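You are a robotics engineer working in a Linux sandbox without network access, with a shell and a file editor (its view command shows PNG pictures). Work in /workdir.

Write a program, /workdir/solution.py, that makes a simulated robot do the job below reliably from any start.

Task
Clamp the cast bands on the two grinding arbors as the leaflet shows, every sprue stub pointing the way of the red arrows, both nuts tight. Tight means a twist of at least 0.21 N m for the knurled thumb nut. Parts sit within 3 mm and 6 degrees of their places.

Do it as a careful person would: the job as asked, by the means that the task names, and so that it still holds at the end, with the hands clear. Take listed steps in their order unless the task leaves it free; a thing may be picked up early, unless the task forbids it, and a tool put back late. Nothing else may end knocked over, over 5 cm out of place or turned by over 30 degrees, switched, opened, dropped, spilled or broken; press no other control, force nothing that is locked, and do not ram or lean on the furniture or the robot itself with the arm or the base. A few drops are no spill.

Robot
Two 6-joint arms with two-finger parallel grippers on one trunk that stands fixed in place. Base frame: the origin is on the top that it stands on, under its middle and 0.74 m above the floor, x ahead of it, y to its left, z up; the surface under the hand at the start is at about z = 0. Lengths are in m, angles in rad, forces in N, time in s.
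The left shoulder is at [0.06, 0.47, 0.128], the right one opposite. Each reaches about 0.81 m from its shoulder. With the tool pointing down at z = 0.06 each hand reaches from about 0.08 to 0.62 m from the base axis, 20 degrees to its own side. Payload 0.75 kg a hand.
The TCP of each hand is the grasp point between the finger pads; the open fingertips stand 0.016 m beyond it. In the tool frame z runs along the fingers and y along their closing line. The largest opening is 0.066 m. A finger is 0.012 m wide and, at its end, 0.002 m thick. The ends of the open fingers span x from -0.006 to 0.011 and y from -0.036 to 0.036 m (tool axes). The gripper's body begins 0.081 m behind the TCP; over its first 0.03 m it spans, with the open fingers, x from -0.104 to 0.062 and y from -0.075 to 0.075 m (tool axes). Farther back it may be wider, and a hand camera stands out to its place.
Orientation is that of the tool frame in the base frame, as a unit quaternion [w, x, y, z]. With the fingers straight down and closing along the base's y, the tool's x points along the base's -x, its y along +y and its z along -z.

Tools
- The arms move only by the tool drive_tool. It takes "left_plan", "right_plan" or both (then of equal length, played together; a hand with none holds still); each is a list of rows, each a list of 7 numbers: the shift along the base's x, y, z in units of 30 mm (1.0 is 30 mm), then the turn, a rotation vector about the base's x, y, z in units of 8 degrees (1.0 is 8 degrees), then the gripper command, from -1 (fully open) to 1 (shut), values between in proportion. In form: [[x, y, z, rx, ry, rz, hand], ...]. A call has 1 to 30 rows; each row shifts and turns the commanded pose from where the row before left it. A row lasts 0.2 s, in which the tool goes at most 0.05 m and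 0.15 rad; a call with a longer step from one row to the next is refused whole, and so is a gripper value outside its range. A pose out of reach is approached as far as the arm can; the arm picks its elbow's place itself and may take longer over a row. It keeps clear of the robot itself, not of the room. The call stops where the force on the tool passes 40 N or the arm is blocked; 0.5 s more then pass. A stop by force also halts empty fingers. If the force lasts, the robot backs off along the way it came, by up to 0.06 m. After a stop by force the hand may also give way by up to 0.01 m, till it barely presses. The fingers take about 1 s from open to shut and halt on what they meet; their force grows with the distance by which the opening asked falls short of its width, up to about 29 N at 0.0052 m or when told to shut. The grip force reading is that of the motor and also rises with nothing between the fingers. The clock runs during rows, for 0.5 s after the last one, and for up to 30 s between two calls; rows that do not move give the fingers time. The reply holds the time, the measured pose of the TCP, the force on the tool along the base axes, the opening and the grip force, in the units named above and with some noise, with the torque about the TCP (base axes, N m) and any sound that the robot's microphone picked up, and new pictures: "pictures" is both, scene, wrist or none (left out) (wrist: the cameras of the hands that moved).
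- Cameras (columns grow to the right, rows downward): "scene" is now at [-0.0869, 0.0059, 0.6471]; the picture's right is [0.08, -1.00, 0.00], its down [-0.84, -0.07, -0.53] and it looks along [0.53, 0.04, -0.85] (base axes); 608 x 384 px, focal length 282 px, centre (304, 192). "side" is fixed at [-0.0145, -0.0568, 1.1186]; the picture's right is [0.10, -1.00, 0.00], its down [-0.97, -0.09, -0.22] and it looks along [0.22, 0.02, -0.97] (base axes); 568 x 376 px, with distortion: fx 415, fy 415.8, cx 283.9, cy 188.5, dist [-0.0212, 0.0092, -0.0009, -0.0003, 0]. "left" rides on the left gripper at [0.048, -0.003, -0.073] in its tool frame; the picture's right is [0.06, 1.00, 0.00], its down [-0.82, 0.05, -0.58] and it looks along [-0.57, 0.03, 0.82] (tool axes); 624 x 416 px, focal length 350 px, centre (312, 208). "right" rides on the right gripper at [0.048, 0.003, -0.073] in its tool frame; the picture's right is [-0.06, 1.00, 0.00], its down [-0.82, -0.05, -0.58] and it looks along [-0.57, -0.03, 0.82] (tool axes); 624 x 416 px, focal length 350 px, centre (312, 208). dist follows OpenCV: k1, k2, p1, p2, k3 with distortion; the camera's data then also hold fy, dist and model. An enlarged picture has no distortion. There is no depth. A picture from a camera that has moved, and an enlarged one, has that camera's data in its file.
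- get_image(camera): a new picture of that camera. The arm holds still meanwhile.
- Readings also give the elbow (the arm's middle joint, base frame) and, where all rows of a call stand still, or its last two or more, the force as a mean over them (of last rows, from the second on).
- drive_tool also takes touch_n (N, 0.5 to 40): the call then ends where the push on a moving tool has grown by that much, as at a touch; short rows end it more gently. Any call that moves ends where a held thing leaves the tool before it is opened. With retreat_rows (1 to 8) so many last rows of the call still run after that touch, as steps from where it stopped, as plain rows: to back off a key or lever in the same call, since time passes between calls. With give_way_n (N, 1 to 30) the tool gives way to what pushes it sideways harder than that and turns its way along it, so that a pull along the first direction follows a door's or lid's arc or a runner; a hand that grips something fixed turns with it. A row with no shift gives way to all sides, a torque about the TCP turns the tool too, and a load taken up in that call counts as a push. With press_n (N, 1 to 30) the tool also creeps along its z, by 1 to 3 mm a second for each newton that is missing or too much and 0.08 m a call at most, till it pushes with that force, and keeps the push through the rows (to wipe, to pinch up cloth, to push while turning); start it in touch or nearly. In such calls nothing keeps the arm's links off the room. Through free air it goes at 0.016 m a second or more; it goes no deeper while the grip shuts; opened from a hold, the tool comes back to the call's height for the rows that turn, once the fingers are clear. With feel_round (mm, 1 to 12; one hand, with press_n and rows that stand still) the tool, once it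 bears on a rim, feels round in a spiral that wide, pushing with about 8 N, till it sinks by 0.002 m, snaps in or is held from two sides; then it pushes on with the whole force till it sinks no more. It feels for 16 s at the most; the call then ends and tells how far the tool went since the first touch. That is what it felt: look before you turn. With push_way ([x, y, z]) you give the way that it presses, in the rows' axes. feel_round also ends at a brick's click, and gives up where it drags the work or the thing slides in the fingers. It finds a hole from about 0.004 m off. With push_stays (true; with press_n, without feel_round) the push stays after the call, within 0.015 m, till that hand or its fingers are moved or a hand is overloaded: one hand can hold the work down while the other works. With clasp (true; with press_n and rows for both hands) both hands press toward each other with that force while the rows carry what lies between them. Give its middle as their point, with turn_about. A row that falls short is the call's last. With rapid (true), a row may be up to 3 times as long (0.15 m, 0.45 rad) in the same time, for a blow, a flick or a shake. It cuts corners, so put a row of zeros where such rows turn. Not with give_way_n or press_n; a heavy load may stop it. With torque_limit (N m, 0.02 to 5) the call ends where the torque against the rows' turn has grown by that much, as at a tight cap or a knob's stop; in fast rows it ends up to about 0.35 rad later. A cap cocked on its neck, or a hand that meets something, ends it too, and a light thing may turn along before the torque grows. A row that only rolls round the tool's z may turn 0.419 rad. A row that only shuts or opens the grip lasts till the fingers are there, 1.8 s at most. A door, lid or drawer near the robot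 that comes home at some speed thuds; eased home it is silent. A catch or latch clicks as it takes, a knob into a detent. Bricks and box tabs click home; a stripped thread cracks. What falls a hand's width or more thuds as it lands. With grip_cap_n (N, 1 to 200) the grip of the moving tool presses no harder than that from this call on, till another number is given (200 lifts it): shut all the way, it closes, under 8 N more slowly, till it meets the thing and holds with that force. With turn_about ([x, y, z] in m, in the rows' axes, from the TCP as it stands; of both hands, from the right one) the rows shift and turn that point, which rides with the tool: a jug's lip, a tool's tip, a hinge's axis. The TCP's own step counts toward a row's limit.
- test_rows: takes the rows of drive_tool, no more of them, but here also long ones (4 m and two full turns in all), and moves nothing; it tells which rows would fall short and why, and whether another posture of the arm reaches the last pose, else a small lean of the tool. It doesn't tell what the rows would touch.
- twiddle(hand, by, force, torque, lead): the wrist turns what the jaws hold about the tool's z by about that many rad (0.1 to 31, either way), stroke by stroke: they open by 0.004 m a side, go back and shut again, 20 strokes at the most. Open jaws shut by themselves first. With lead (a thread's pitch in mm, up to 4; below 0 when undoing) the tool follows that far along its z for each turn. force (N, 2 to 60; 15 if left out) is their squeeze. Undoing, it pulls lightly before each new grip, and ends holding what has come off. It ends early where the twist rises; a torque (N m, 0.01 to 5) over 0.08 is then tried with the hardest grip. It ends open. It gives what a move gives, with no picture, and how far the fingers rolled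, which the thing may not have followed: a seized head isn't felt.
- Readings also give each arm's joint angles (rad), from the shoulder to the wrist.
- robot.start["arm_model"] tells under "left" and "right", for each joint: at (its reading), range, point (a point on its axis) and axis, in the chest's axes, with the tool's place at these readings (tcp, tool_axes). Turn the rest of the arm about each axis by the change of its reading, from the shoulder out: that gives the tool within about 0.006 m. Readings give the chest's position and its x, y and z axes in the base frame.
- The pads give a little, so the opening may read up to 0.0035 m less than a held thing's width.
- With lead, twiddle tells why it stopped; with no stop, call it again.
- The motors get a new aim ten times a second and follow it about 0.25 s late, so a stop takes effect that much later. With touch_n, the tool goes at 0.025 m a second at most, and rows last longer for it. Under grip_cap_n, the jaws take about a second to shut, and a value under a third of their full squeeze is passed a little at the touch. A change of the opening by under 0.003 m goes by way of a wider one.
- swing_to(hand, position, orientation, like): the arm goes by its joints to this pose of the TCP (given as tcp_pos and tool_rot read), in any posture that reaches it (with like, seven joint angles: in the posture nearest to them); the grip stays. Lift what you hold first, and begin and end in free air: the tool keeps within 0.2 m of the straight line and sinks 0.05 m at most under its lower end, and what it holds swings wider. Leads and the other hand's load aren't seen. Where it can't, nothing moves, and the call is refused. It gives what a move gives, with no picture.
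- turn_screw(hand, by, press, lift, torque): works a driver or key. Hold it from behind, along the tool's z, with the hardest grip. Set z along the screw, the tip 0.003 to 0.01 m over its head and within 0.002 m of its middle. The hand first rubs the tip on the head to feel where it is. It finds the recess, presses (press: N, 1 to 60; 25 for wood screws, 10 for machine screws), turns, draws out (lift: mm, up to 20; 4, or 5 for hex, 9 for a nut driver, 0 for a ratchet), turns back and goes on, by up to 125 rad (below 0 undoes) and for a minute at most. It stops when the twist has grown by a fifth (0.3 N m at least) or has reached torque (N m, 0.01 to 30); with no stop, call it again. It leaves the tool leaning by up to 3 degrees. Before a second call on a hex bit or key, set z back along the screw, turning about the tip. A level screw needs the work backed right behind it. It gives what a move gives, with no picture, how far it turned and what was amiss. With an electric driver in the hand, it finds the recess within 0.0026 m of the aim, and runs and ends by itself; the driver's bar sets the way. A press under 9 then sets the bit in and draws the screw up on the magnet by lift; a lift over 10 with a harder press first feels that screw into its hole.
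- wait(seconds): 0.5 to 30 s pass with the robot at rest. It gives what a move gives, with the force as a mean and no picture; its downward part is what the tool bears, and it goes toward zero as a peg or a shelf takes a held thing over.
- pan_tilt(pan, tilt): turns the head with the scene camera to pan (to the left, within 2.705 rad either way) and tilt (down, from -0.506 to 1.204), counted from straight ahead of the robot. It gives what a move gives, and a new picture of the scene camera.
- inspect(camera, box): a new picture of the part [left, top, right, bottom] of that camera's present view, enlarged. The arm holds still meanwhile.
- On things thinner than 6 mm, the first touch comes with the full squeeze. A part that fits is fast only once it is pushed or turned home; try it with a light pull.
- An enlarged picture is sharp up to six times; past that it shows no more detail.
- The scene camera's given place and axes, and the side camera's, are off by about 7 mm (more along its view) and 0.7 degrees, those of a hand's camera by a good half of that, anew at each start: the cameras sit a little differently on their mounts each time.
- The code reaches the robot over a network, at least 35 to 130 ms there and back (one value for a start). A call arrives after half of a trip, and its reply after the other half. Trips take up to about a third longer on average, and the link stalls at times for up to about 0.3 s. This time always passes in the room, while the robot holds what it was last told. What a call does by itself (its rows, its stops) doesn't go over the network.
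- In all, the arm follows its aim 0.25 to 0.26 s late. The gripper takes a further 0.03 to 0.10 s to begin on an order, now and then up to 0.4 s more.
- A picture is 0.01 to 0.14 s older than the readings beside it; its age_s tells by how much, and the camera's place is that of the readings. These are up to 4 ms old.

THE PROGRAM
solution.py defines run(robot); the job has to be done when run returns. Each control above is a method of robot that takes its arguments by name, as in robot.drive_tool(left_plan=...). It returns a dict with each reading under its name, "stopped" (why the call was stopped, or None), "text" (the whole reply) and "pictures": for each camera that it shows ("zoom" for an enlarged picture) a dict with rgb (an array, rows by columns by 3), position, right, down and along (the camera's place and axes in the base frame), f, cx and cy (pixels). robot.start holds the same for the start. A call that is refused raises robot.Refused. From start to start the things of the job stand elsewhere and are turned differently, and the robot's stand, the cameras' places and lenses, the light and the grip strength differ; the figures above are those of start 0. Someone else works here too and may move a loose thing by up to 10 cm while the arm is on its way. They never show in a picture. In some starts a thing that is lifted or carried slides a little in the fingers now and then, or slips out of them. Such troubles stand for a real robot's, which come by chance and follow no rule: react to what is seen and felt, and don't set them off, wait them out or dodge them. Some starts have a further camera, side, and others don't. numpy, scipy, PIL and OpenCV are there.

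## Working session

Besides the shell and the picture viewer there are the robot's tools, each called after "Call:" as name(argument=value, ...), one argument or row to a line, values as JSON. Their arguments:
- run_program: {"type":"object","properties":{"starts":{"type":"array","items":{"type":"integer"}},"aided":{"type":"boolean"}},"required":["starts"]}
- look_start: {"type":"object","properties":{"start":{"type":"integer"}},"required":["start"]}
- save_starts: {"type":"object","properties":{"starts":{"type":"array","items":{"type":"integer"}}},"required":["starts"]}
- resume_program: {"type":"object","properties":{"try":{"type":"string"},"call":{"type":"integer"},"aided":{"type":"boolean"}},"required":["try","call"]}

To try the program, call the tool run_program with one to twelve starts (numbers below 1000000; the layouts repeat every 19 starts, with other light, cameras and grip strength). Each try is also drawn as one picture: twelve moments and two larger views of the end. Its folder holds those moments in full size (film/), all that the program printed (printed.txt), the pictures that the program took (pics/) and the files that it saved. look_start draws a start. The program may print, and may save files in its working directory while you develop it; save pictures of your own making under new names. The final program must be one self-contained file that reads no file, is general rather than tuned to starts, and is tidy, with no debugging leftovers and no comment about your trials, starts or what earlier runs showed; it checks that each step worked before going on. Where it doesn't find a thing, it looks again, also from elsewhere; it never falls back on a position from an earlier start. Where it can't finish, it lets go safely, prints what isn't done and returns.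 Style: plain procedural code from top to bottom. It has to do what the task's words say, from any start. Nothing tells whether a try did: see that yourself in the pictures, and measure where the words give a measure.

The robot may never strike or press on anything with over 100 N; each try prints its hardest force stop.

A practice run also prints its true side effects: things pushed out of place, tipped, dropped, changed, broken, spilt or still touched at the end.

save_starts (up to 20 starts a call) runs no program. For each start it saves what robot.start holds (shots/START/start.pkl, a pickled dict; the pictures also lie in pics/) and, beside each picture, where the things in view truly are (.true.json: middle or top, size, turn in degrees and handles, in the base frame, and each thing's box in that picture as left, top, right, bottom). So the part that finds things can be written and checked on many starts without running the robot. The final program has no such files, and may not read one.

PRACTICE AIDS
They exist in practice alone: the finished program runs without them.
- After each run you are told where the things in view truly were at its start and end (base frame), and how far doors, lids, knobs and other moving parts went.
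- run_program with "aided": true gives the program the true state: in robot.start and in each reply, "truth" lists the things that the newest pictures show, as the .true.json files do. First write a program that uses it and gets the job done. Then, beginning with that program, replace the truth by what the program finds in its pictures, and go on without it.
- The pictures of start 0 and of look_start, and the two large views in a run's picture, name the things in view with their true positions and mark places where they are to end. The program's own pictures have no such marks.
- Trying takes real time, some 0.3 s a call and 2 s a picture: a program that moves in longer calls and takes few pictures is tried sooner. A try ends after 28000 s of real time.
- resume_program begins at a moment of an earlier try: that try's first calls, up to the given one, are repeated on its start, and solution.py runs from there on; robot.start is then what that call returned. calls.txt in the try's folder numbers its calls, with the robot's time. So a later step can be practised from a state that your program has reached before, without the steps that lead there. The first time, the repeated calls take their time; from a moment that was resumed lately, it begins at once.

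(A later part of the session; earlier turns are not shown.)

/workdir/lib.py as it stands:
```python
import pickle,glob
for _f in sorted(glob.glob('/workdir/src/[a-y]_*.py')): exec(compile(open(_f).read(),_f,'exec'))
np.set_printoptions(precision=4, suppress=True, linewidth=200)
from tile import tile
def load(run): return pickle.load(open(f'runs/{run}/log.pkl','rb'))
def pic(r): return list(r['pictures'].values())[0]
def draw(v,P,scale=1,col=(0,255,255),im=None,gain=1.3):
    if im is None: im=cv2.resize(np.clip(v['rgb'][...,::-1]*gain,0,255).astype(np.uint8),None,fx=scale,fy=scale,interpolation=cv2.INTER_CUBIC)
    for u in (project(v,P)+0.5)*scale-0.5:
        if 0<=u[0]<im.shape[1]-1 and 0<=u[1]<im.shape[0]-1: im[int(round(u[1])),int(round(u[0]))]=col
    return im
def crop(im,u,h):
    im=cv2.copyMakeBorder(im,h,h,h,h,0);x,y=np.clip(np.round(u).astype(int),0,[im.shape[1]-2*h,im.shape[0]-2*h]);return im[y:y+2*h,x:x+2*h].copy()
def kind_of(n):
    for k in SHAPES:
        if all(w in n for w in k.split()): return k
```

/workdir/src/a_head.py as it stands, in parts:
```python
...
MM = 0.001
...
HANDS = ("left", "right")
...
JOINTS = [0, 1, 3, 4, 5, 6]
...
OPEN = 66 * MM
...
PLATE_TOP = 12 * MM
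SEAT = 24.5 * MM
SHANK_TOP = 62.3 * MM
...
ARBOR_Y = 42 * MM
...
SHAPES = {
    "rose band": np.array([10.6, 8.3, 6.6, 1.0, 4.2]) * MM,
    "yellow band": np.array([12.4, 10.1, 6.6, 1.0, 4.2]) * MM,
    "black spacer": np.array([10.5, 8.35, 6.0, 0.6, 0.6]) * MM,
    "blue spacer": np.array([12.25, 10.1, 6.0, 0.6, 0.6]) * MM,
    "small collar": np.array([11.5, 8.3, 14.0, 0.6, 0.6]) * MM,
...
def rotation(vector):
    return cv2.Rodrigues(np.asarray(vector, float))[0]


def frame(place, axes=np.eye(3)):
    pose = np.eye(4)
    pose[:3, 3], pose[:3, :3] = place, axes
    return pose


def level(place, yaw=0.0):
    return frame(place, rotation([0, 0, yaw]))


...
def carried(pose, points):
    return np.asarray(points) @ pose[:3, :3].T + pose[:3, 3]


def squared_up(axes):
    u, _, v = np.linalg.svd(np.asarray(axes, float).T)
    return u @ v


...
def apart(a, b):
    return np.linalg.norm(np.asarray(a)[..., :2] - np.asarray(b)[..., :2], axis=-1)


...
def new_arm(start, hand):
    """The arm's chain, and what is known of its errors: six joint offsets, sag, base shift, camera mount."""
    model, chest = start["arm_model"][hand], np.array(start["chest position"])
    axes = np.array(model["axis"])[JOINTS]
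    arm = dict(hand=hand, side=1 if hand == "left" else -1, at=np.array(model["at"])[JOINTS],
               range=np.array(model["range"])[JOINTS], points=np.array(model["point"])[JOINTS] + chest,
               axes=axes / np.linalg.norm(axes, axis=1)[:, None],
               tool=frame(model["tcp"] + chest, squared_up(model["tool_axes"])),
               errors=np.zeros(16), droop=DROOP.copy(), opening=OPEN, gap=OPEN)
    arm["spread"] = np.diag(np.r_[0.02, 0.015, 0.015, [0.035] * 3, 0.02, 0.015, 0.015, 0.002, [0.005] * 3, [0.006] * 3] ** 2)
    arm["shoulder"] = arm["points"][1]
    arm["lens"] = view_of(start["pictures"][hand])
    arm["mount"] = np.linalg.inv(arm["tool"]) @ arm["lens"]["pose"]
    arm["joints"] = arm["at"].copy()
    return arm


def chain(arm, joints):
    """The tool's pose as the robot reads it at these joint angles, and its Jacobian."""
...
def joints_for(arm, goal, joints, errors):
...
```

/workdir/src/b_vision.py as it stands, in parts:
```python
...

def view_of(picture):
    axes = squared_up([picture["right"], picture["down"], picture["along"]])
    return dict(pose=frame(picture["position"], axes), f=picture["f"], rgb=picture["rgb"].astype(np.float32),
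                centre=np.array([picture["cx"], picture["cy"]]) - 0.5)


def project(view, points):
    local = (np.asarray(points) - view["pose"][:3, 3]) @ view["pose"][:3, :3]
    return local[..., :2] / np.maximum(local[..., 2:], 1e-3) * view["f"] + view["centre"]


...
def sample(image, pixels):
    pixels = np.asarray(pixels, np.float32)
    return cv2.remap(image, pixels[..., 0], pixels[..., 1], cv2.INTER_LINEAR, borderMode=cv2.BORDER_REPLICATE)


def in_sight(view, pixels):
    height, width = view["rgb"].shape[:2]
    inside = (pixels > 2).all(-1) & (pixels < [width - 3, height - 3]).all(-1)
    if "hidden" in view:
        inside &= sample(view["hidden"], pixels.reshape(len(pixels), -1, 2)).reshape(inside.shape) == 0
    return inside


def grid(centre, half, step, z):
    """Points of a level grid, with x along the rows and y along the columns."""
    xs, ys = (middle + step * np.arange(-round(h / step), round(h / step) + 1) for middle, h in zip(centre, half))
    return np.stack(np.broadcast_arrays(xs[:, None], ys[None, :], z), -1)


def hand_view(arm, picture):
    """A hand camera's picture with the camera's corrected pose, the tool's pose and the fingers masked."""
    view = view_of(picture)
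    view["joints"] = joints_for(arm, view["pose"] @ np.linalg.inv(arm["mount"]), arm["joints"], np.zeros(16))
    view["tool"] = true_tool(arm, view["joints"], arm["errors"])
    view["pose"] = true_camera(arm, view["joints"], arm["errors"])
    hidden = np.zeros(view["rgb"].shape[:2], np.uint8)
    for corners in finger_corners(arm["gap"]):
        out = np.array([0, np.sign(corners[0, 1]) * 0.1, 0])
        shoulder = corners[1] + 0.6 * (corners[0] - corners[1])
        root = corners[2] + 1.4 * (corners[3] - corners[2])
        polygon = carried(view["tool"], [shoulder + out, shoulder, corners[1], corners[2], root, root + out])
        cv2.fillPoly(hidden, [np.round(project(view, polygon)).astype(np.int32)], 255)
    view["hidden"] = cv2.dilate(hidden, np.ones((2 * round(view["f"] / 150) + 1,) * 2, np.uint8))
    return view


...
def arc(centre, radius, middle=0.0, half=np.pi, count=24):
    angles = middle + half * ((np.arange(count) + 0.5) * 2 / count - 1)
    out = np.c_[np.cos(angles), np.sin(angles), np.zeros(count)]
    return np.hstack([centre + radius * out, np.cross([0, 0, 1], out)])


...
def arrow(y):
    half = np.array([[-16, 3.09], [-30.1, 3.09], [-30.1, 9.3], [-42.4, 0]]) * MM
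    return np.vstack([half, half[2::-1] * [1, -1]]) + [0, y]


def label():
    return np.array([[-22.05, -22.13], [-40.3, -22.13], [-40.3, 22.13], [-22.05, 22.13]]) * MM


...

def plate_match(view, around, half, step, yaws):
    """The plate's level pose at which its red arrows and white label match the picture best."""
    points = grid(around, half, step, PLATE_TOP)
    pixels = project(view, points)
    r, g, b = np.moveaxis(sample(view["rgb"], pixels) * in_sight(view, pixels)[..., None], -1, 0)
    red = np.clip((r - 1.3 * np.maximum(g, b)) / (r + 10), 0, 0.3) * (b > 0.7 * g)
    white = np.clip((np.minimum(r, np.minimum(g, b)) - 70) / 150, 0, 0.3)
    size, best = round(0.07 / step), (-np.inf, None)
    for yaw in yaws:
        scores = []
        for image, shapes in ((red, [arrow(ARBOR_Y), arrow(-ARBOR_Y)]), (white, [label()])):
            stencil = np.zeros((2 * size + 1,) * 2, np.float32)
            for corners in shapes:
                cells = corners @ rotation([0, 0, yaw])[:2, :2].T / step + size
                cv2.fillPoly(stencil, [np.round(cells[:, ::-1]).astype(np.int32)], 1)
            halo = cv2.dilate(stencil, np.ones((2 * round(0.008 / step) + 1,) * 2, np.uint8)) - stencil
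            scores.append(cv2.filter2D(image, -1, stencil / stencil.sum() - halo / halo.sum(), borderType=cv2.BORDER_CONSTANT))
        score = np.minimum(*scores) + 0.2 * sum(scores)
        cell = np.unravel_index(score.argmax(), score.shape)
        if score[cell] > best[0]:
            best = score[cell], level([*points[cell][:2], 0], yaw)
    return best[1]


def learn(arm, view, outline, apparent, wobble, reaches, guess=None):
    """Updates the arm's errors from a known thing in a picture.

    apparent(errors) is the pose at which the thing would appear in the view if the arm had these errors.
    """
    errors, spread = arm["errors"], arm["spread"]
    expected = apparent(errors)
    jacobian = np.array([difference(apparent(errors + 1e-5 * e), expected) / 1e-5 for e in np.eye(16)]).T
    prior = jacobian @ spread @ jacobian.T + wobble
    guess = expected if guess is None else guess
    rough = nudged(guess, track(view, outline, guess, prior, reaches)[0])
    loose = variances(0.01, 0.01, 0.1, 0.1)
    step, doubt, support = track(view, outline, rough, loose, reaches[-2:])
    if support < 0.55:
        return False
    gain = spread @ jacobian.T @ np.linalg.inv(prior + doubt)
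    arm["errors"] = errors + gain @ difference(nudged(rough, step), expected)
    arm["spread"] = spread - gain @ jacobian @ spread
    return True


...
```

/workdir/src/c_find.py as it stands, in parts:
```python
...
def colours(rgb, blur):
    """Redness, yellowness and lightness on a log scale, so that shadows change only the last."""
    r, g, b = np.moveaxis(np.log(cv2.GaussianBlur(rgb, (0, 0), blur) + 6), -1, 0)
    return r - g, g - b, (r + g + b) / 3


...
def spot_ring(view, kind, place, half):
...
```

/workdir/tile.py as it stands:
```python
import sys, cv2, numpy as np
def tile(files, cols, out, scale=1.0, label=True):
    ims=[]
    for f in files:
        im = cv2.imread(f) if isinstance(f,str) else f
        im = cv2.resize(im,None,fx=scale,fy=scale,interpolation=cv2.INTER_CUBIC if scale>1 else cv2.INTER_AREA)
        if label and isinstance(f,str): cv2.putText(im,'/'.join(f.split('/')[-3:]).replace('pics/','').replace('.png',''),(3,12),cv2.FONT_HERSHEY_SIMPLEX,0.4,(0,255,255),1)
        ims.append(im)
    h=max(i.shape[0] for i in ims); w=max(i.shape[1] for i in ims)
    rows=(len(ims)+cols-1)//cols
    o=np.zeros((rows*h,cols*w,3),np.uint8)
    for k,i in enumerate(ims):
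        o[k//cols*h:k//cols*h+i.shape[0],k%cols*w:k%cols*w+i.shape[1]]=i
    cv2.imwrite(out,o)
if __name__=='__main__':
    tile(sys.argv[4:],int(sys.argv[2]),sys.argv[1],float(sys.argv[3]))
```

View /workdir/v/a.png

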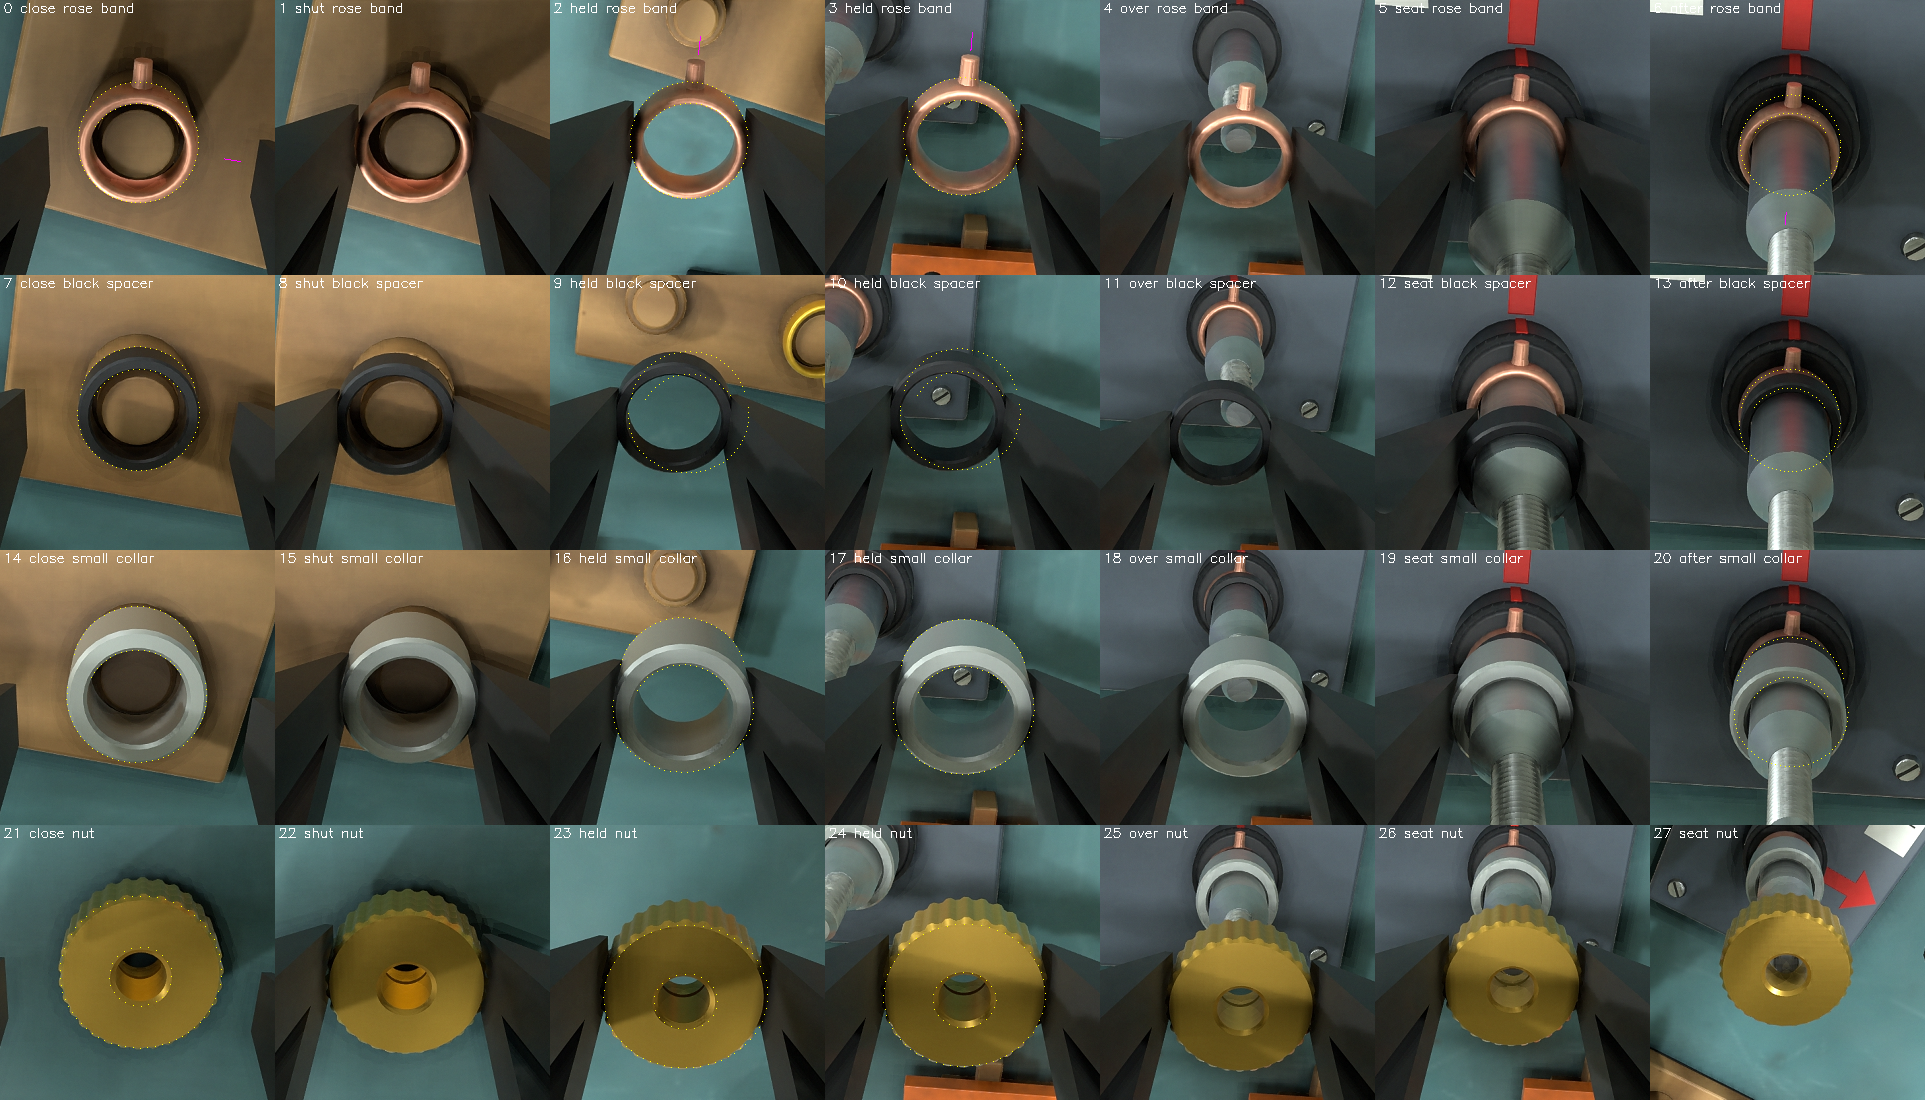

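```bash
cd /workdir && cut -c1-420 runs/010_start0/trace.txt | tail -22
```

```text
  #141 166.4 drive l F [-3.0, 5.4, 2.0] T -0.01 gap 0.0387 0.1  | to [304.1  38.3   7.1 -57.3] left [ 1.4 -0.8  0.3  0.7]
  #142 167.5 drive l F [8.2, -13.8, -2.7] T -0.11 gap 0.0387 0.1  | to [304.1  38.3   7.1 -57.3] left [ 0.2  1.1  0.3 -0.1]
  #143 168.6 drive l F [-7.8, 11.2, -0.3] T 0.09 gap 0.0387 0.1  | to [304.1  38.3   7.1 -57.3] left [ 0.3 -1.3 -1.1  0.3]
  #144 169.6 drive l F [-6.9, 11.2, 0.4] T -0.11 gap 0.0387 0.0  | to [304.1  38.3   7.1 -57.3] left [ 0.1  2.1  0.9 -0.1]
  #145 171.0 drive l F [-2.6, 5.6, 2.4] T -0.07 gap 0.0263 29.0 
  #147 173.0 drive l F [0.2, -0.8, -7.4] T 0.12 gap 0.0263 29.0  | to [304.1  38.3  27.1 -57.3] left [ 0.6 -1.9  2.2 -0. ]
  #148 174.7 drive l F [-0.2, 2.3, -6.3] T -0.12 gap 0.0263 29.7  | to [304.1  38.3 115.  -57.3] left [-0.7 -1.6 -0.1 -0.4]
held [ 3.2557  0.2087 21.727 ] change [-0.2868 -0.9944 -0.174   0.9752  2.2084 -0.0053] 0.6324
  #150 177.7 drive l F [6.2, -10.1, 0.7] T -0.1 gap 0.0263 28.9  | to [198.7 123.7 115.    0. ] left [-2.1 -0.3 -1.6  0.2]
held [ 2.3752  0.0237 22.8737] change [-0.8805 -0.185   1.1467 -0.4304 -0.8386  0.0164] 0.8841
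  #152 179.1 drive l F [-3.9, 10.9, -3.5] T -0.06 gap 0.0263 29.3  | to [201.1  93.7 109.1   0. ] left [ 0.2 -1.3  2.   0.1]
  #153 180.2 drive l F [0.7, -0.2, -5.8] T -0.02 gap 0.0263 29.2  | to [201.1  93.7 109.1   0. ] left [ 1.1 -0.3 -1.6  0. ]
  #154 181.2 drive l F [-3.8, 10.2, -2.2] T -0.08 gap 0.0263 28.6  | to [201.1  93.7 109.1   0. ] left [-0.3  2.9  0.  -0.1]
  #155 182.2 drive l F [3.9, -11.9, -0.2] T -0.03 gap 0.0263 29.1  | to [201.1  93.7 109.1   0. ] left [ 0.8 -0.6 -0.8 -0. ]
  #156 183.2 drive l F [-0.8, 2.5, 1.2] T -0.04 gap 0.0263 29.7  | to [201.1  93.7 109.1   0. ] left [-0.3 -0.1  1.2 -0.1]
  #158 184.7 drive l F [0.6, -2.5, 3.6] T 0.09 gap 0.0263 29.2  | to [201.1  93.7 105.1   0. ] left [-1.1  1.8 -0.8  0.3]
  #159 185.9 drive l F [4.9, -11.5, -1.2] T -0.16 gap 0.0263 29.3  | to [201.1  93.7 103.1   0. ] left [ 0.1 -0.1 -0.8 -0.3]
  #160 187.2 drive l F [1.5, -0.2, 3.9] T -0.11 gap 0.0263 29.6  | to [201.1  93.7 101.1   0. ] left [ 0.8 -0.2  0.4 -0.4]
  #161 188.2 drive l F [-0.9, 0.5, 3.6] T 0.09 gap 0.0263 29.4  | to [201.1  93.7  99.1   0. ] left [ 0.2  0.6 -0.   0.3]
  #163 250.8 twidd l F [-0.7, 2.1, 1.5] T 0.09 gap 0.0657 0.0  fingers rolled: 5.986 strokes: 4
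[ 0.1991  0.0939  0.087  -4.2646]
cpu 3.9815
```

```bash
cd /workdir && tail -5 runs/010_start0/calls.txt | cut -c1-200; cat > solution.py <<'EOF'
import time, numpy as np
def run(robot):
    def show(r):
        t=[x for x in r.get('truth',[]) if 'nut' in x['name'] and x['centre'][2]>0.03]
        print(r['time_s'],r['left_tcp_pos'],r['left_joint angles'][6],r['left_contact_force'],r['left_ft_torque'][2],r['left_finger_gap'],r['stopped'],[l for l in r['text'].split('\n') if not l.startswith(('left','right','chest','head','time'))])
        t=[x for x in robot.get_image(camera='left')['truth'] if 'nut' in x['name'] and x['centre'][2]>0.03]
        print('   ',[(x['centre'],x['yaw'],x['tilt']) for x in t])
    show(robot.start)
    for by in (1.0,5.0,12.5,31):
        t=time.time();show(robot.twiddle(hand='left',by=by,lead=1.25,force=15,torque=0.3));print('    real',round(time.time()-t))
EOF
```

```text
160 187.2 s drive_tool
161 188.2 s drive_tool
162 188.3 s inspect
163 250.8 s twiddle
164 250.9 s inspect
```

Call:
resume_program(
  try="010_start0",
  call=161,
  aided=true,
)

```text
start 0: the program ran to its end; ended at 431 s after 9 calls; force stops 0; side effects: none; picture: runs/011_start0/film.png
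truly, at the start (base frame, m): cast rose gold band middle [0.169, 0.377, 0.024], turned -57.0 degrees; blue spacer middle [0.161, 0.324, 0.024], turned 150.0 degrees; cast rose gold band middle [0.154, 0.271, 0.024], turned 97.0 degrees; small clamp collar middle [0.227, 0.371, 0.028], turned -32.0 degrees; cast yellow gold band middle [0.222, 0.317, 0.024], turned 21.0 degrees; black spacer middle [0.213, 0.262, 0.024], turned 174.0 degrees; cast yellow gold band middle [0.267, -0.106, 0.024], turned 64.0 degrees; black spacer middle [0.25, -0.16, 0.024], turned 11.0 degrees; cast yellow gold band middle [0.233, -0.214, 0.024], turned -142.0 degrees; blue spacer middle [0.323, -0.124, 0.024], turned -65.0 degrees; cast rose gold band middle [0.307, -0.179, 0.024], turned -118.0 degrees; large clamp collar middle [0.292, -0.23, 0.028], turned 89.0 degrees; orange bridge bar middle [0.327, 0.179, 0.018], turned -91.0 degrees; knurled thumb nut middle [0.326, 0.052, 0.008], turned -29.0 degrees; knurled thumb nut middle [0.133, -0.158, 0.008], turned -95.0 degrees; left ring board middle [0.19, 0.32, 0.012], turned -97.0 degrees
truly, at the end (base frame, m): cast rose gold band middle [0.169, 0.376, 0.024], turned -57.0 degrees; blue spacer middle [0.161, 0.323, 0.024], turned 150.0 degrees; cast rose gold band middle [0.216, 0.108, 0.029], turned 170.0 degrees; small clamp collar middle [0.218, 0.107, 0.046], turned -31.0 degrees; cast yellow gold band middle [0.222, 0.316, 0.024], turned 21.0 degrees; black spacer middle [0.218, 0.107, 0.036], turned 174.0 degrees; cast yellow gold band middle [0.267, -0.106, 0.024], turned 64.0 degrees; black spacer middle [0.25, -0.16, 0.024], turned 11.0 degrees; cast yellow gold band middle [0.233, -0.214, 0.024], turned -142.0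 degrees; blue spacer middle [0.323, -0.124, 0.024], turned -65.0 degrees; cast rose gold band middle [0.307, -0.179, 0.024], turned -118.0 degrees; large clamp collar middle [0.292, -0.23, 0.028], turned 89.0 degrees; orange bridge bar middle [0.327, 0.179, 0.018], turned -91.0 degrees; knurled thumb nut middle [0.218, 0.107, 0.094], turned -27.0 degrees; knurled thumb nut middle [0.133, -0.158, 0.008], turned -95.0 degrees; wooden rest middle [0.327, 0.179, 0.007], turned -91.0 degrees
188.2 [0.221, 0.1104, 0.1165] 1.197 [-0.2, -0.2, 3.0] 0.13 0.0266 None []
    [([0.218, 0.107, 0.1], 28.0, 1)]
194.5 [0.221, 0.1116, 0.1145] 0.202 [-1.3, 2.5, 1.8] 0.14 0.042 None ['fingers rolled: 0.995', 'strokes: 1']
    [([0.218, 0.107, 0.095], -29.0, 0)]
    real 12
283.8 [0.2184, 0.1106, 0.1047] -2.765 [-2.3, 4.3, 1.0] 0.09 0.0656 None ['fingers rolled: 4.957', 'strokes: 8']
    [([0.218, 0.107, 0.094], 31.0, 0)]
    real 97
356.4 [0.2177, 0.1087, 0.0849] -3.058 [1.9, -3.1, 2.7] 0.05 0.0659 None ['fingers rolled: 1.012', 'strokes: 3']
    [([0.218, 0.107, 0.094], -27.0, 0)]
    real 87
430.4 [0.2173, 0.1126, 0.0461] -3.058 [-2.0, 3.6, 1.6] 0.12 0.0659 None ['fingers rolled: 0.052', 'strokes: 3']
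    [([0.218, 0.107, 0.094], -27.0, 0)]
    real 89
```

```bash
cd /workdir && cat > t12.py <<'EOF'
from lib import *
for run in ('007_start0','007_start22','007_start24','007_start9','005_start0'):
    L=load(run);st=load('007_start0' if run[:3]=='005' else run)[0][1]
    for h in HANDS:
        arm=new_arm(st,h);R=[];prev=None
        for t,r in L:
            if r.get('hand')!=h or 'cmd' not in r: continue
            q=np.array(r[h+'_joint angles'])[JOINTS];aim=joints_for(arm,frame(r['cmd'][0],r['cmd'][1]),q,np.zeros(16))
            T,Jc=chain(arm,q);reach=apart(T[:3,3],arm['shoulder'])
            if prev is not None: R.append(np.r_[aim-q,q-prev,reach,q])
            prev=q
        R=np.array(R)
        if len(R)<10: continue
        out=[]
        for j in range(6):
            m=abs(R[:,6+j])>0.002
            if m.sum()<6: out.append('-');continue
            A=np.c_[np.ones(m.sum()),np.sign(R[m,6+j]),R[m,12]-0.4];x=np.linalg.lstsq(np.vstack([A,[0,0,0.02]]),np.r_[R[m,j],0],rcond=None)[0]
            out.append('%5.1f %4.1f %4.0f (%.1f)'%(*(x*1000),(A@x-R[m,j]).std()*1000))
        print(run[4:],h[0],' | '.join(out))
EOF
python3 t12.py
cat > t13.py <<'EOF'
from lib import *
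import json
for s in range(19):
    r=pickle.load(open(f'shots/{s}/start.pkl','rb'));v=view_of(r['pictures']['scene'])
    pl=plate_match(v,[0.25,0],(0.25,0.3),2*MM,[0.])[:2,3]
    th={}
    for f in glob.glob(f'shots/{s}/pics/*.true.json'):
        d=json.load(open(f));d=d if isinstance(d,list) else d.get('things',d)
        for t in d: th[(t['name'],tuple(t['centre']))]=t
    print(s,(pl*1000).round(),*[(n.split()[-1],[round(x*1000) for x in c[:2]],round(t['yaw'])) for (n,c),t in th.items() if n.split()[-1] in('bar','nut','board')])
EOF
python3 t13.py | tr -d "'(,"
```

```text
start0 l   0.5  3.0   12 (4.3) | -11.8 16.4 -135 (12.8) |  23.4  2.6 -139 (31.0) |  -0.8 -1.7   -7 (0.6) | -42.7  7.5  200 (38.1) |   0.6  5.3    4 (5.6)
start0 r   4.4  1.7  -27 (4.9) |  -5.9  8.1  -70 (8.7) | -31.5  8.0   38 (20.5) |   0.9 -2.3   11 (0.7) |  12.5  1.3   -5 (11.3) |  65.7 -4.4 -193 (34.9)
start22 l   3.1  4.8  -15 (4.9) | -15.1  9.3  -64 (6.1) |  -8.2 10.8   14 (8.6) |   0.1 -1.8   -5 (0.2) |  -3.5  4.6   -4 (6.0) |   4.7  6.0   -6 (5.0)
start22 r   1.8  6.1  -16 (2.6) | -15.2 10.4  -42 (5.7) |  -9.8 11.1    4 (6.3) |   0.5 -1.9    9 (0.7) |  -0.3  4.7   -7 (4.1) |   1.5  6.1  -11 (4.5)
start24 l  -4.1  3.4   -6 (7.9) |  -5.7  1.7   72 (15.5) | -101.4 10.2 -174 (50.1) | - |  82.6 -3.8   73 (30.0) |  72.5 -11.0 -235 (48.9)
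start24 r   3.3  5.1  -14 (3.5) | -13.9  8.3  -33 (4.3) |  -9.4 11.2   -5 (2.9) | - |   0.7  3.9    6 (3.3) |   3.5  5.0  -11 (4.3)
start9 l   2.0  5.9   -4 (2.9) | -13.1  9.5  -42 (4.6) | -13.6  9.9  -15 (4.3) | - |   0.7  3.4   -0 (4.4) |   3.0  5.1   -8 (4.2)
start9 r   2.4  3.7  -17 (3.0) | -11.0 10.0  -39 (4.3) | -17.8 10.4  -25 (4.2) | - |   4.4  2.5   16 (4.3) |   2.8  6.0  -10 (3.8)
start0 l  -0.8  4.8   20 (1.4) | -16.4  7.6  -76 (7.0) | -10.9  5.6   72 (4.3) |   1.1  2.1  -86 (3.2) |   1.6 -0.0  -52 (4.4) |  -1.7  4.2   40 (4.2)
start0 r   0.6  4.5   25 (0.6) | -12.4 10.0  -79 (4.8) | -13.4  3.7  104 (4.2) |   0.8  2.2  -51 (2.9) |   1.4 -1.2  -29 (3.1) |  -0.8  3.7   25 (5.0)
0 [202.  52.] bar [327 179] -91) nut [326 52] -29) nut [133 -158] -95) board [190 320] -97)
1 [250. -42.] bar [385 -35] -99) nut [357 168] 74) nut [58 -237] -17) board [318 -254] -112)
2 [270.  78.] bar [370 34] -63) nut [323 -141] 83) nut [399 -110] -93)
3 [220.  24.] bar [316 10] -103) nut [284 175] 136) nut [87 -256] 70)
4 [266. -40.] bar [420 -43] -84) nut [278 -160] -41) nut [425 -229] 17)
5 [260. -24.] bar [358 -118] -75) nut [83 136] -142) nut [151 -13] -176)
6 [270.  26.] bar [368 -82] -88) nut [173 272] 141) nut [322 -206] -105) board [271 232] -88)
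7 [278. -40.] bar [396 -54] -96) nut [322 -36] -157) nut [368 80] -127) board [334 -284] -59)
8 [216.  18.] bar [304 5] -94) nut [171 304] 155) nut [28 -102] 11)
9 [164.  26.] bar [290 5] -90) nut [252 124] -137) nut [228 48] 170)
10 [274.  36.] bar [334 -45] -99) nut [142 234] -106) nut [348 -169] 172)
11 [270. -28.] bar [423 33] -95) nut [145 -12] -115) nut [150 -163] 61)
12 [168. -30.] bar [276 -29] -82) nut [280 -177] -13) nut [94 -35] 50)
13 [256. -30.] bar [363 -81] -101) nut [422 -183] -73) nut [370 -302] -144) board [288 144] -85)
14 [178. -30.] bar [249 -63] -67) nut [62 128] 172) nut [316 -257] 127) board [242 165] -63)
15 [174.  12.] bar [307 41] -88) nut [319 -73] -159) nut [273 -191] -46)
16 [162. -38.] bar [286 53] -92) nut [244 284] -12) nut [244 -100] -82)
17 [266. -40.] bar [351 -59] -89) nut [409 135] -101) nut [201 -345] 174)
18 [120.  22.] bar [226 57] -102) nut [-49 227] 160) nut [233 229] 109) board [140 233] -94)
```

```bash
cd /workdir && rm -f v/*.png; cat > t14.py <<'EOF'
from lib import *
D=pickle.load(open('cal.pkl','rb'));ims=[]
for run in ('007_start0','007_start22','007_start24','007_start9'):
    plate,A,seen=D[run];L=load(run)
    V=[view_of(pic(r)) for t,r in L if t=='tile']
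    for v in V: v['pose']=plate@np.linalg.inv(seen)@v['pose']
    P=grid([0.19,0],(0.33,0.48),MM,0.0);best=np.full(P.shape[:2],-1e9);M=np.zeros(P.shape,np.float32)
    for v in V:
        u=project(v,P);d=np.minimum(u,[608,384]-u).min(-1);m=d>best;M[m]=sample(v['rgb'],u)[m];best=np.maximum(best,d)
    M[best<0]=0
    ims.append(np.clip(M[::-1,::-1,::-1]*1.3,0,255).astype(np.uint8))
tile(ims,2,'v/a.png',0.95)
EOF
python3 t14.py
```

```text
(no output)
```

View /workdir/v/a.png

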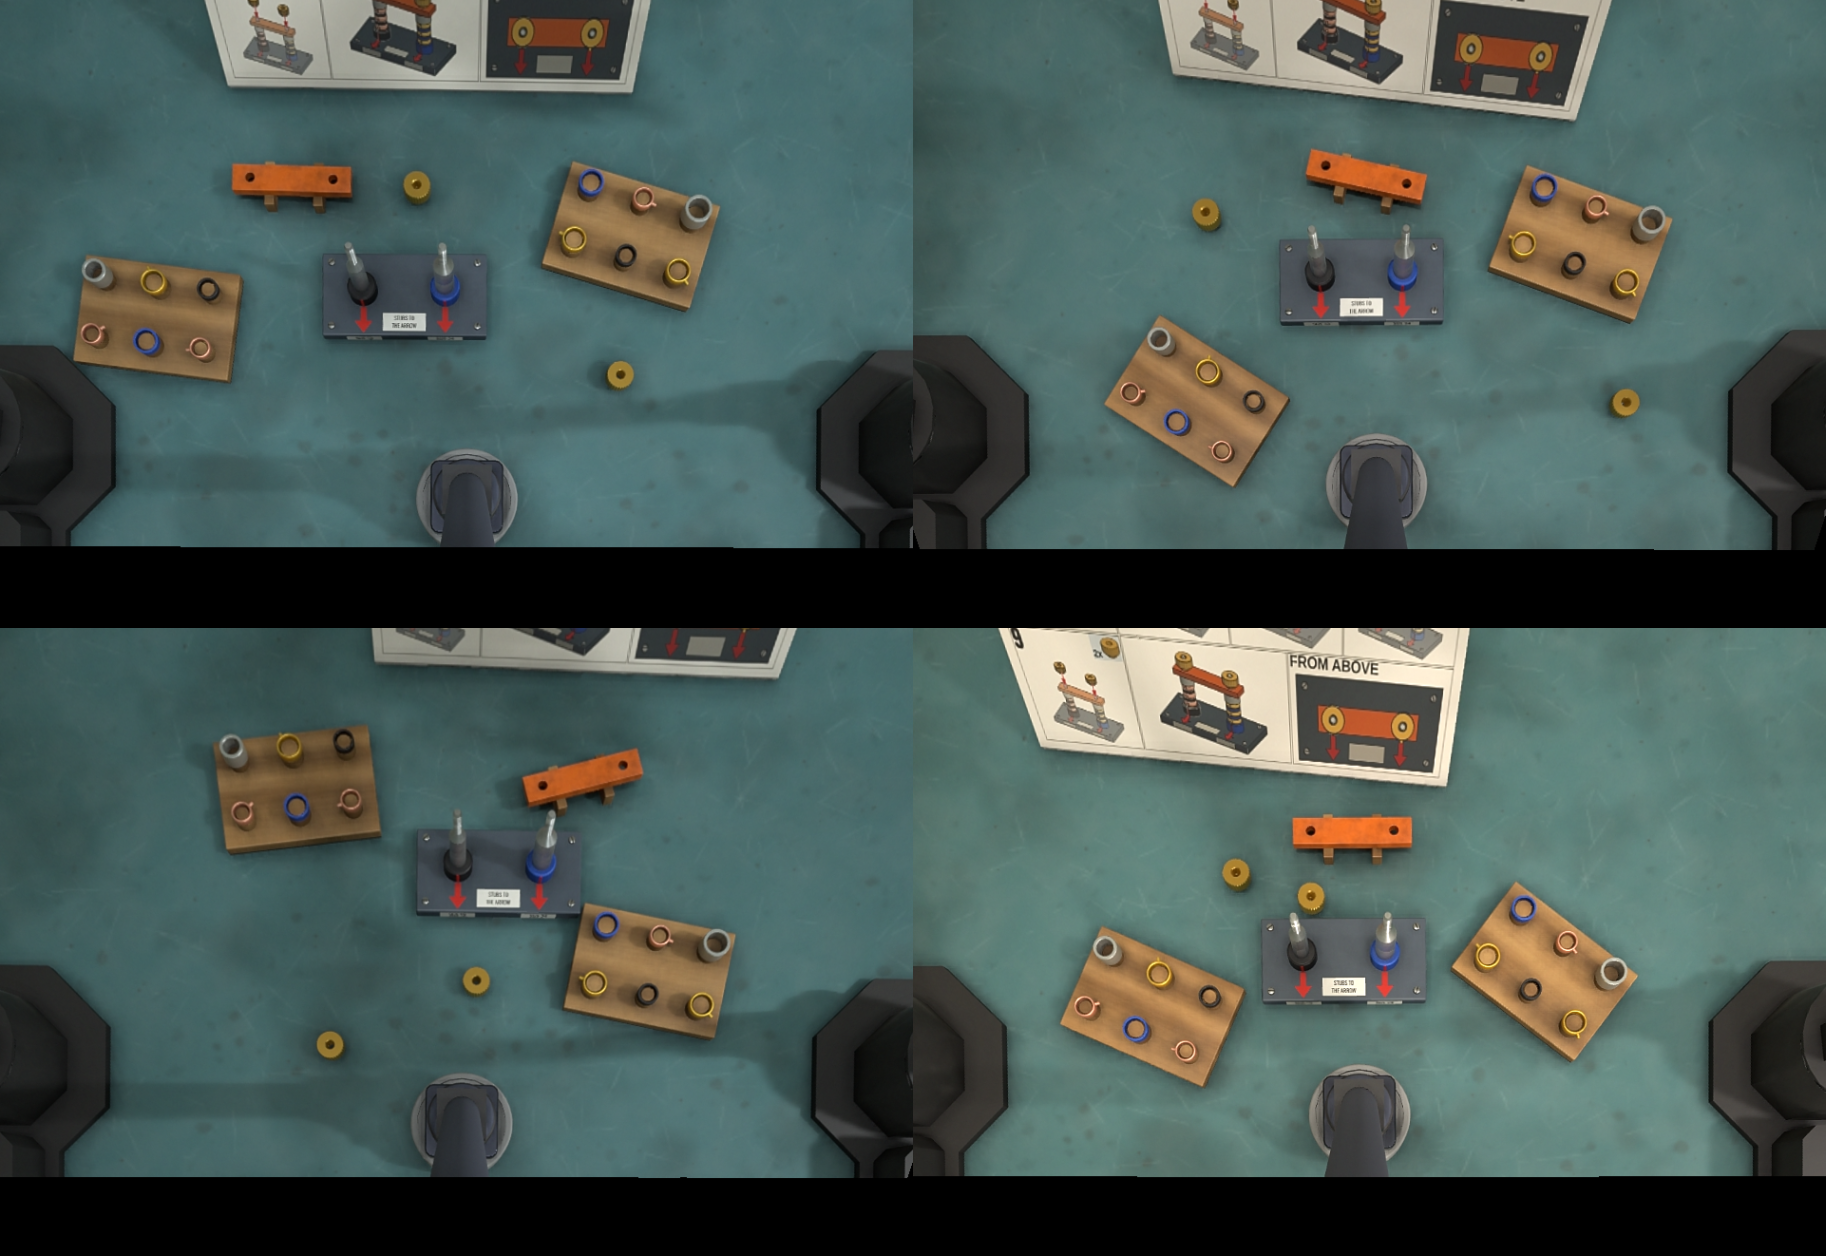

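```bash
cd /workdir && python3 - <<'EOF'
s=open('src/b_vision.py').read()
s=s.replace('''def view_of(picture):
    axes = squared_up([picture["right"], picture["down"], picture["along"]])
    return dict(pose=frame(picture["position"], axes), f=picture["f"], rgb=picture["rgb"].astype(np.float32),''','''def view_of(picture, gains=1):
    axes = squared_up([picture["right"], picture["down"], picture["along"]])
    return dict(pose=frame(picture["position"], axes), f=picture["f"], rgb=(picture["rgb"] * gains).astype(np.float32),''')
s=s.replace('''    view = view_of(picture)
    view["joints"]''','''    view = view_of(picture, arm["gains"])
    view["joints"]''')
a=s.index('def plate_match');b=s.index('def learn(')
s=s[:a]+'''def stand_out(image, seen, polygons, yaw, step, halo):
    """At each cell of a level picture, how much higher it is within the turned polygons than round them."""
    size = round((np.abs(np.vstack(polygons)).max() * 1.3 + halo) / step)
    stencil = np.zeros((2 * size + 1,) * 2, np.float32)
    for corners in polygons:
        cells = corners @ rotation([0, 0, yaw])[:2, :2].T / step + size
        cv2.fillPoly(stencil, [np.round(cells[:, ::-1]).astype(np.int32)], 1)
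    round_it = cv2.dilate(stencil, cv2.getStructuringElement(cv2.MORPH_ELLIPSE, (2 * round(halo / step) + 1,) * 2)) - stencil
    means = []
    for kernel in (stencil / stencil.sum(), round_it / round_it.sum()):
        total, share = (cv2.filter2D(layer.astype(np.float32), -1, kernel, borderType=cv2.BORDER_CONSTANT) for layer in (image * seen, seen))
        means.append(total / np.maximum(share, 0.6))
    return means[0] - means[1]


def best_of(points, yaws, scores):
    turn, *cell = np.unravel_index(np.argmax(scores), np.shape(scores))
    return level([*points[tuple(cell)][:2], 0], yaws[turn]), np.max(scores)


def plate_match(view, around, half, step, yaws):
    """The plate's level pose at which its red arrows and white label match the picture best."""
    points = grid(around, half, step, PLATE_TOP)
    pixels = project(view, points)
    seen = in_sight(view, pixels)
    r, g, b = np.moveaxis(sample(view["rgb"], pixels), -1, 0)
    red = np.clip((r - 1.3 * np.maximum(g, b)) / (r + 10), 0, 0.3) * (b > 0.7 * g)
    white = np.clip((np.minimum(r, np.minimum(g, b)) - 70) / 150, 0, 0.3)
    scores = np.array([[stand_out(red, seen, [arrow(ARBOR_Y), arrow(-ARBOR_Y)], yaw, step, 8 * MM),
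                        stand_out(white, seen, [label()], yaw, step, 8 * MM)] for yaw in yaws])
    return best_of(points, yaws, scores.min(1) + 0.2 * scores.sum(1))[0]


def white_balance(view, plate):
    """Gains that make the plate's label grey."""
    points = carried(plate, grid(label().mean(0), (7 * MM, 20 * MM), MM, PLATE_TOP))
    white = np.percentile(sample(view["rgb"], project(view, points)), 70, axis=(0, 1))
    return white.mean() / white


'''+s[b:]
open('src/b_vision.py','w').write(s)
s=open('src/a_head.py').read()
s=s.replace('opening=OPEN, gap=OPEN)','opening=OPEN, gap=OPEN, gains=1)')
s=s.replace('SEAT = 24.5 * MM','SEAT = 26 * MM')
open('src/a_head.py','w').write(s)
EOF
cat > t15.py <<'EOF'
from lib import *
D=pickle.load(open('cal.pkl','rb'));S={}
def put(k,c,v): S.setdefault(k,{}).setdefault(c,[]).append(v)
for run,(plate,A,seen) in D.items():
    L=load(run);z=view_of(pic([r for t,r in L if t=='splate'][0]));g=white_balance(z,seen);print(run,g,end=' ')
    for h in HANDS:
        arm=A[h];arm['gains']=1;G=[]
        for t,r in L:
            if t=='plate' and r['hand']==h:
                arm['joints']=np.array(r[h+'_joint angles'])[JOINTS];G.append(white_balance(hand_view(arm,pic(r)),plate))
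        arm['gains']=np.median(G,0);print(arm['gains'],np.std(G[:6],0).round(3),end=' ')
    print()
    V=[view_of(pic(r),g) for t,r in L if t=='tile']
    for v in V: v['pose']=plate@np.linalg.inv(seen)@v['pose']
    for i,(t,r) in enumerate(L):
        if t!='partz': continue
        r0=L[i-1][1];th=r0['thing'];h=r0['hand'];arm=A[h];k=kind_of(th['name']);arm['joints']=np.array(r0[h+'_joint angles'])[JOINTS]
        if k=='bar': continue
        v=hand_view(arm,pic(r));p,s=spot_ring(v,k,np.r_[th['centre'][:2],0 if k=='nut' else .021],0.025)
        sv=max(V,key=lambda v:np.minimum(project(v,p),[608,384]-project(v,p)).min());p2,s2=spot_ring(sv,k,p,0.012)
        for c,vv,pp in (('hand',v,p),('scene',sv,p2)):
            o=SHAPES[k];col=np.dstack(colours(vv['rgb'],vv['f']/900))
            m=lambda r,z:np.median(sample(col,project(vv,arc(pp+[0,0,z],r)[:,:3])[None])[0],0)
            put(k,c,np.r_[m(o[0]-1.1*MM,o[2]-o[4]/4),m(o[0]+.008,o[2])])
for k in S:
    for c in S[k]: a=np.array(S[k][c]);print('%-13s%-6s'%(k,c),'top',a[:,:3].mean(0).round(2),a[:,:3].std(0).round(2),'bg',a[:,3:].mean(0).round(2),a[:,3:].std(0).round(2),'dl',(a[:,2]-a[:,5]).mean().round(2),(a[:,2]-a[:,5]).std().round(2))
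pickle.dump(D,open('cal.pkl','wb'))
EOF
python3 t15.py
```

```text
007_start0 [1.0067 0.9813 1.0126] [0.9942 0.9661 1.0458] [0.005 0.005 0.011] [0.9978 0.9764 1.0271] [0.003 0.003 0.007] 
007_start22 [0.9667 0.9868 1.0503] [0.9299 0.9876 1.096 ] [0.002 0.001 0.005] [0.9225 0.9736 1.1254] [0.003 0.001 0.005] 
007_start24 [0.9933 0.9803 1.0276] [1.0362 0.9689 0.9964] [0.001 0.001 0.002] [1.0015 0.9672 1.0334] [0.001 0.002 0.003] 
007_start9 [0.9431 0.9829 1.0843] [0.9756 0.9753 1.0531] [0.006 0.004 0.012] [0.9587 0.9804 1.0674] [0.008 0.003 0.012] 
rose band    hand   top [0.36 0.19 4.42] [0.02 0.03 0.13] bg [0.25 0.35 4.09] [0.02 0.06 0.18] dl 0.33 0.16
rose band    scene  top [0.35 0.21 4.51] [0.03 0.03 0.14] bg [0.25 0.33 4.35] [0.01 0.03 0.15] dl 0.16 0.06
blue spacer  hand   top [-0.4  -0.66  4.1 ] [0.01 0.01 0.1 ] bg [0.24 0.33 4.16] [0.01 0.02 0.1 ] dl -0.07 0.04
blue spacer  scene  top [-0.23 -0.59  4.21] [0.02 0.02 0.16] bg [0.24 0.33 4.37] [0.01 0.02 0.15] dl -0.16 0.05
small collar hand   top [-0.02  0.04  4.37] [0.01 0.02 0.06] bg [-0.01  0.18  3.88] [0.23 0.11 0.11] dl 0.5 0.07
small collar scene  top [-0.01  0.02  4.75] [0.   0.   0.15] bg [0.04 0.15 4.3 ] [0.16 0.11 0.09] dl 0.44 0.06
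yellow band  hand   top [0.24 1.1  4.07] [0.02 0.06 0.21] bg [0.24 0.35 4.12] [0.01 0.03 0.18] dl -0.05 0.14
yellow band  scene  top [0.27 0.99 4.13] [0.01 0.05 0.14] bg [0.25 0.33 4.43] [0.01 0.02 0.15] dl -0.3 0.11
black spacer hand   top [-0.   -0.01  3.5 ] [0.02 0.02 0.17] bg [0.24 0.34 4.17] [0.01 0.05 0.14] dl -0.67 0.16
black spacer scene  top [0.12 0.1  3.66] [0.02 0.03 0.2 ] bg [0.25 0.33 4.41] [0.01 0.02 0.15] dl -0.74 0.08
nut          hand   top [0.22 0.77 4.33] [0.01 0.02 0.19] bg [-0.3  -0.02  4.01] [0.02 0.02 0.17] dl 0.33 0.1
nut          scene  top [0.19 0.65 4.44] [0.   0.01 0.07] bg [-0.3  -0.04  4.27] [0.02 0.01 0.11] dl 0.18 0.09
large collar hand   top [-0.02  0.02  4.68] [0.01 0.01 0.04] bg [0.25 0.36 4.35] [0.   0.01 0.06] dl 0.33 0.04
large collar scene  top [-0.    0.02  4.83] [0.   0.   0.11] bg [0.04 0.14 4.37] [0.12 0.09 0.09] dl 0.46 0.02
```

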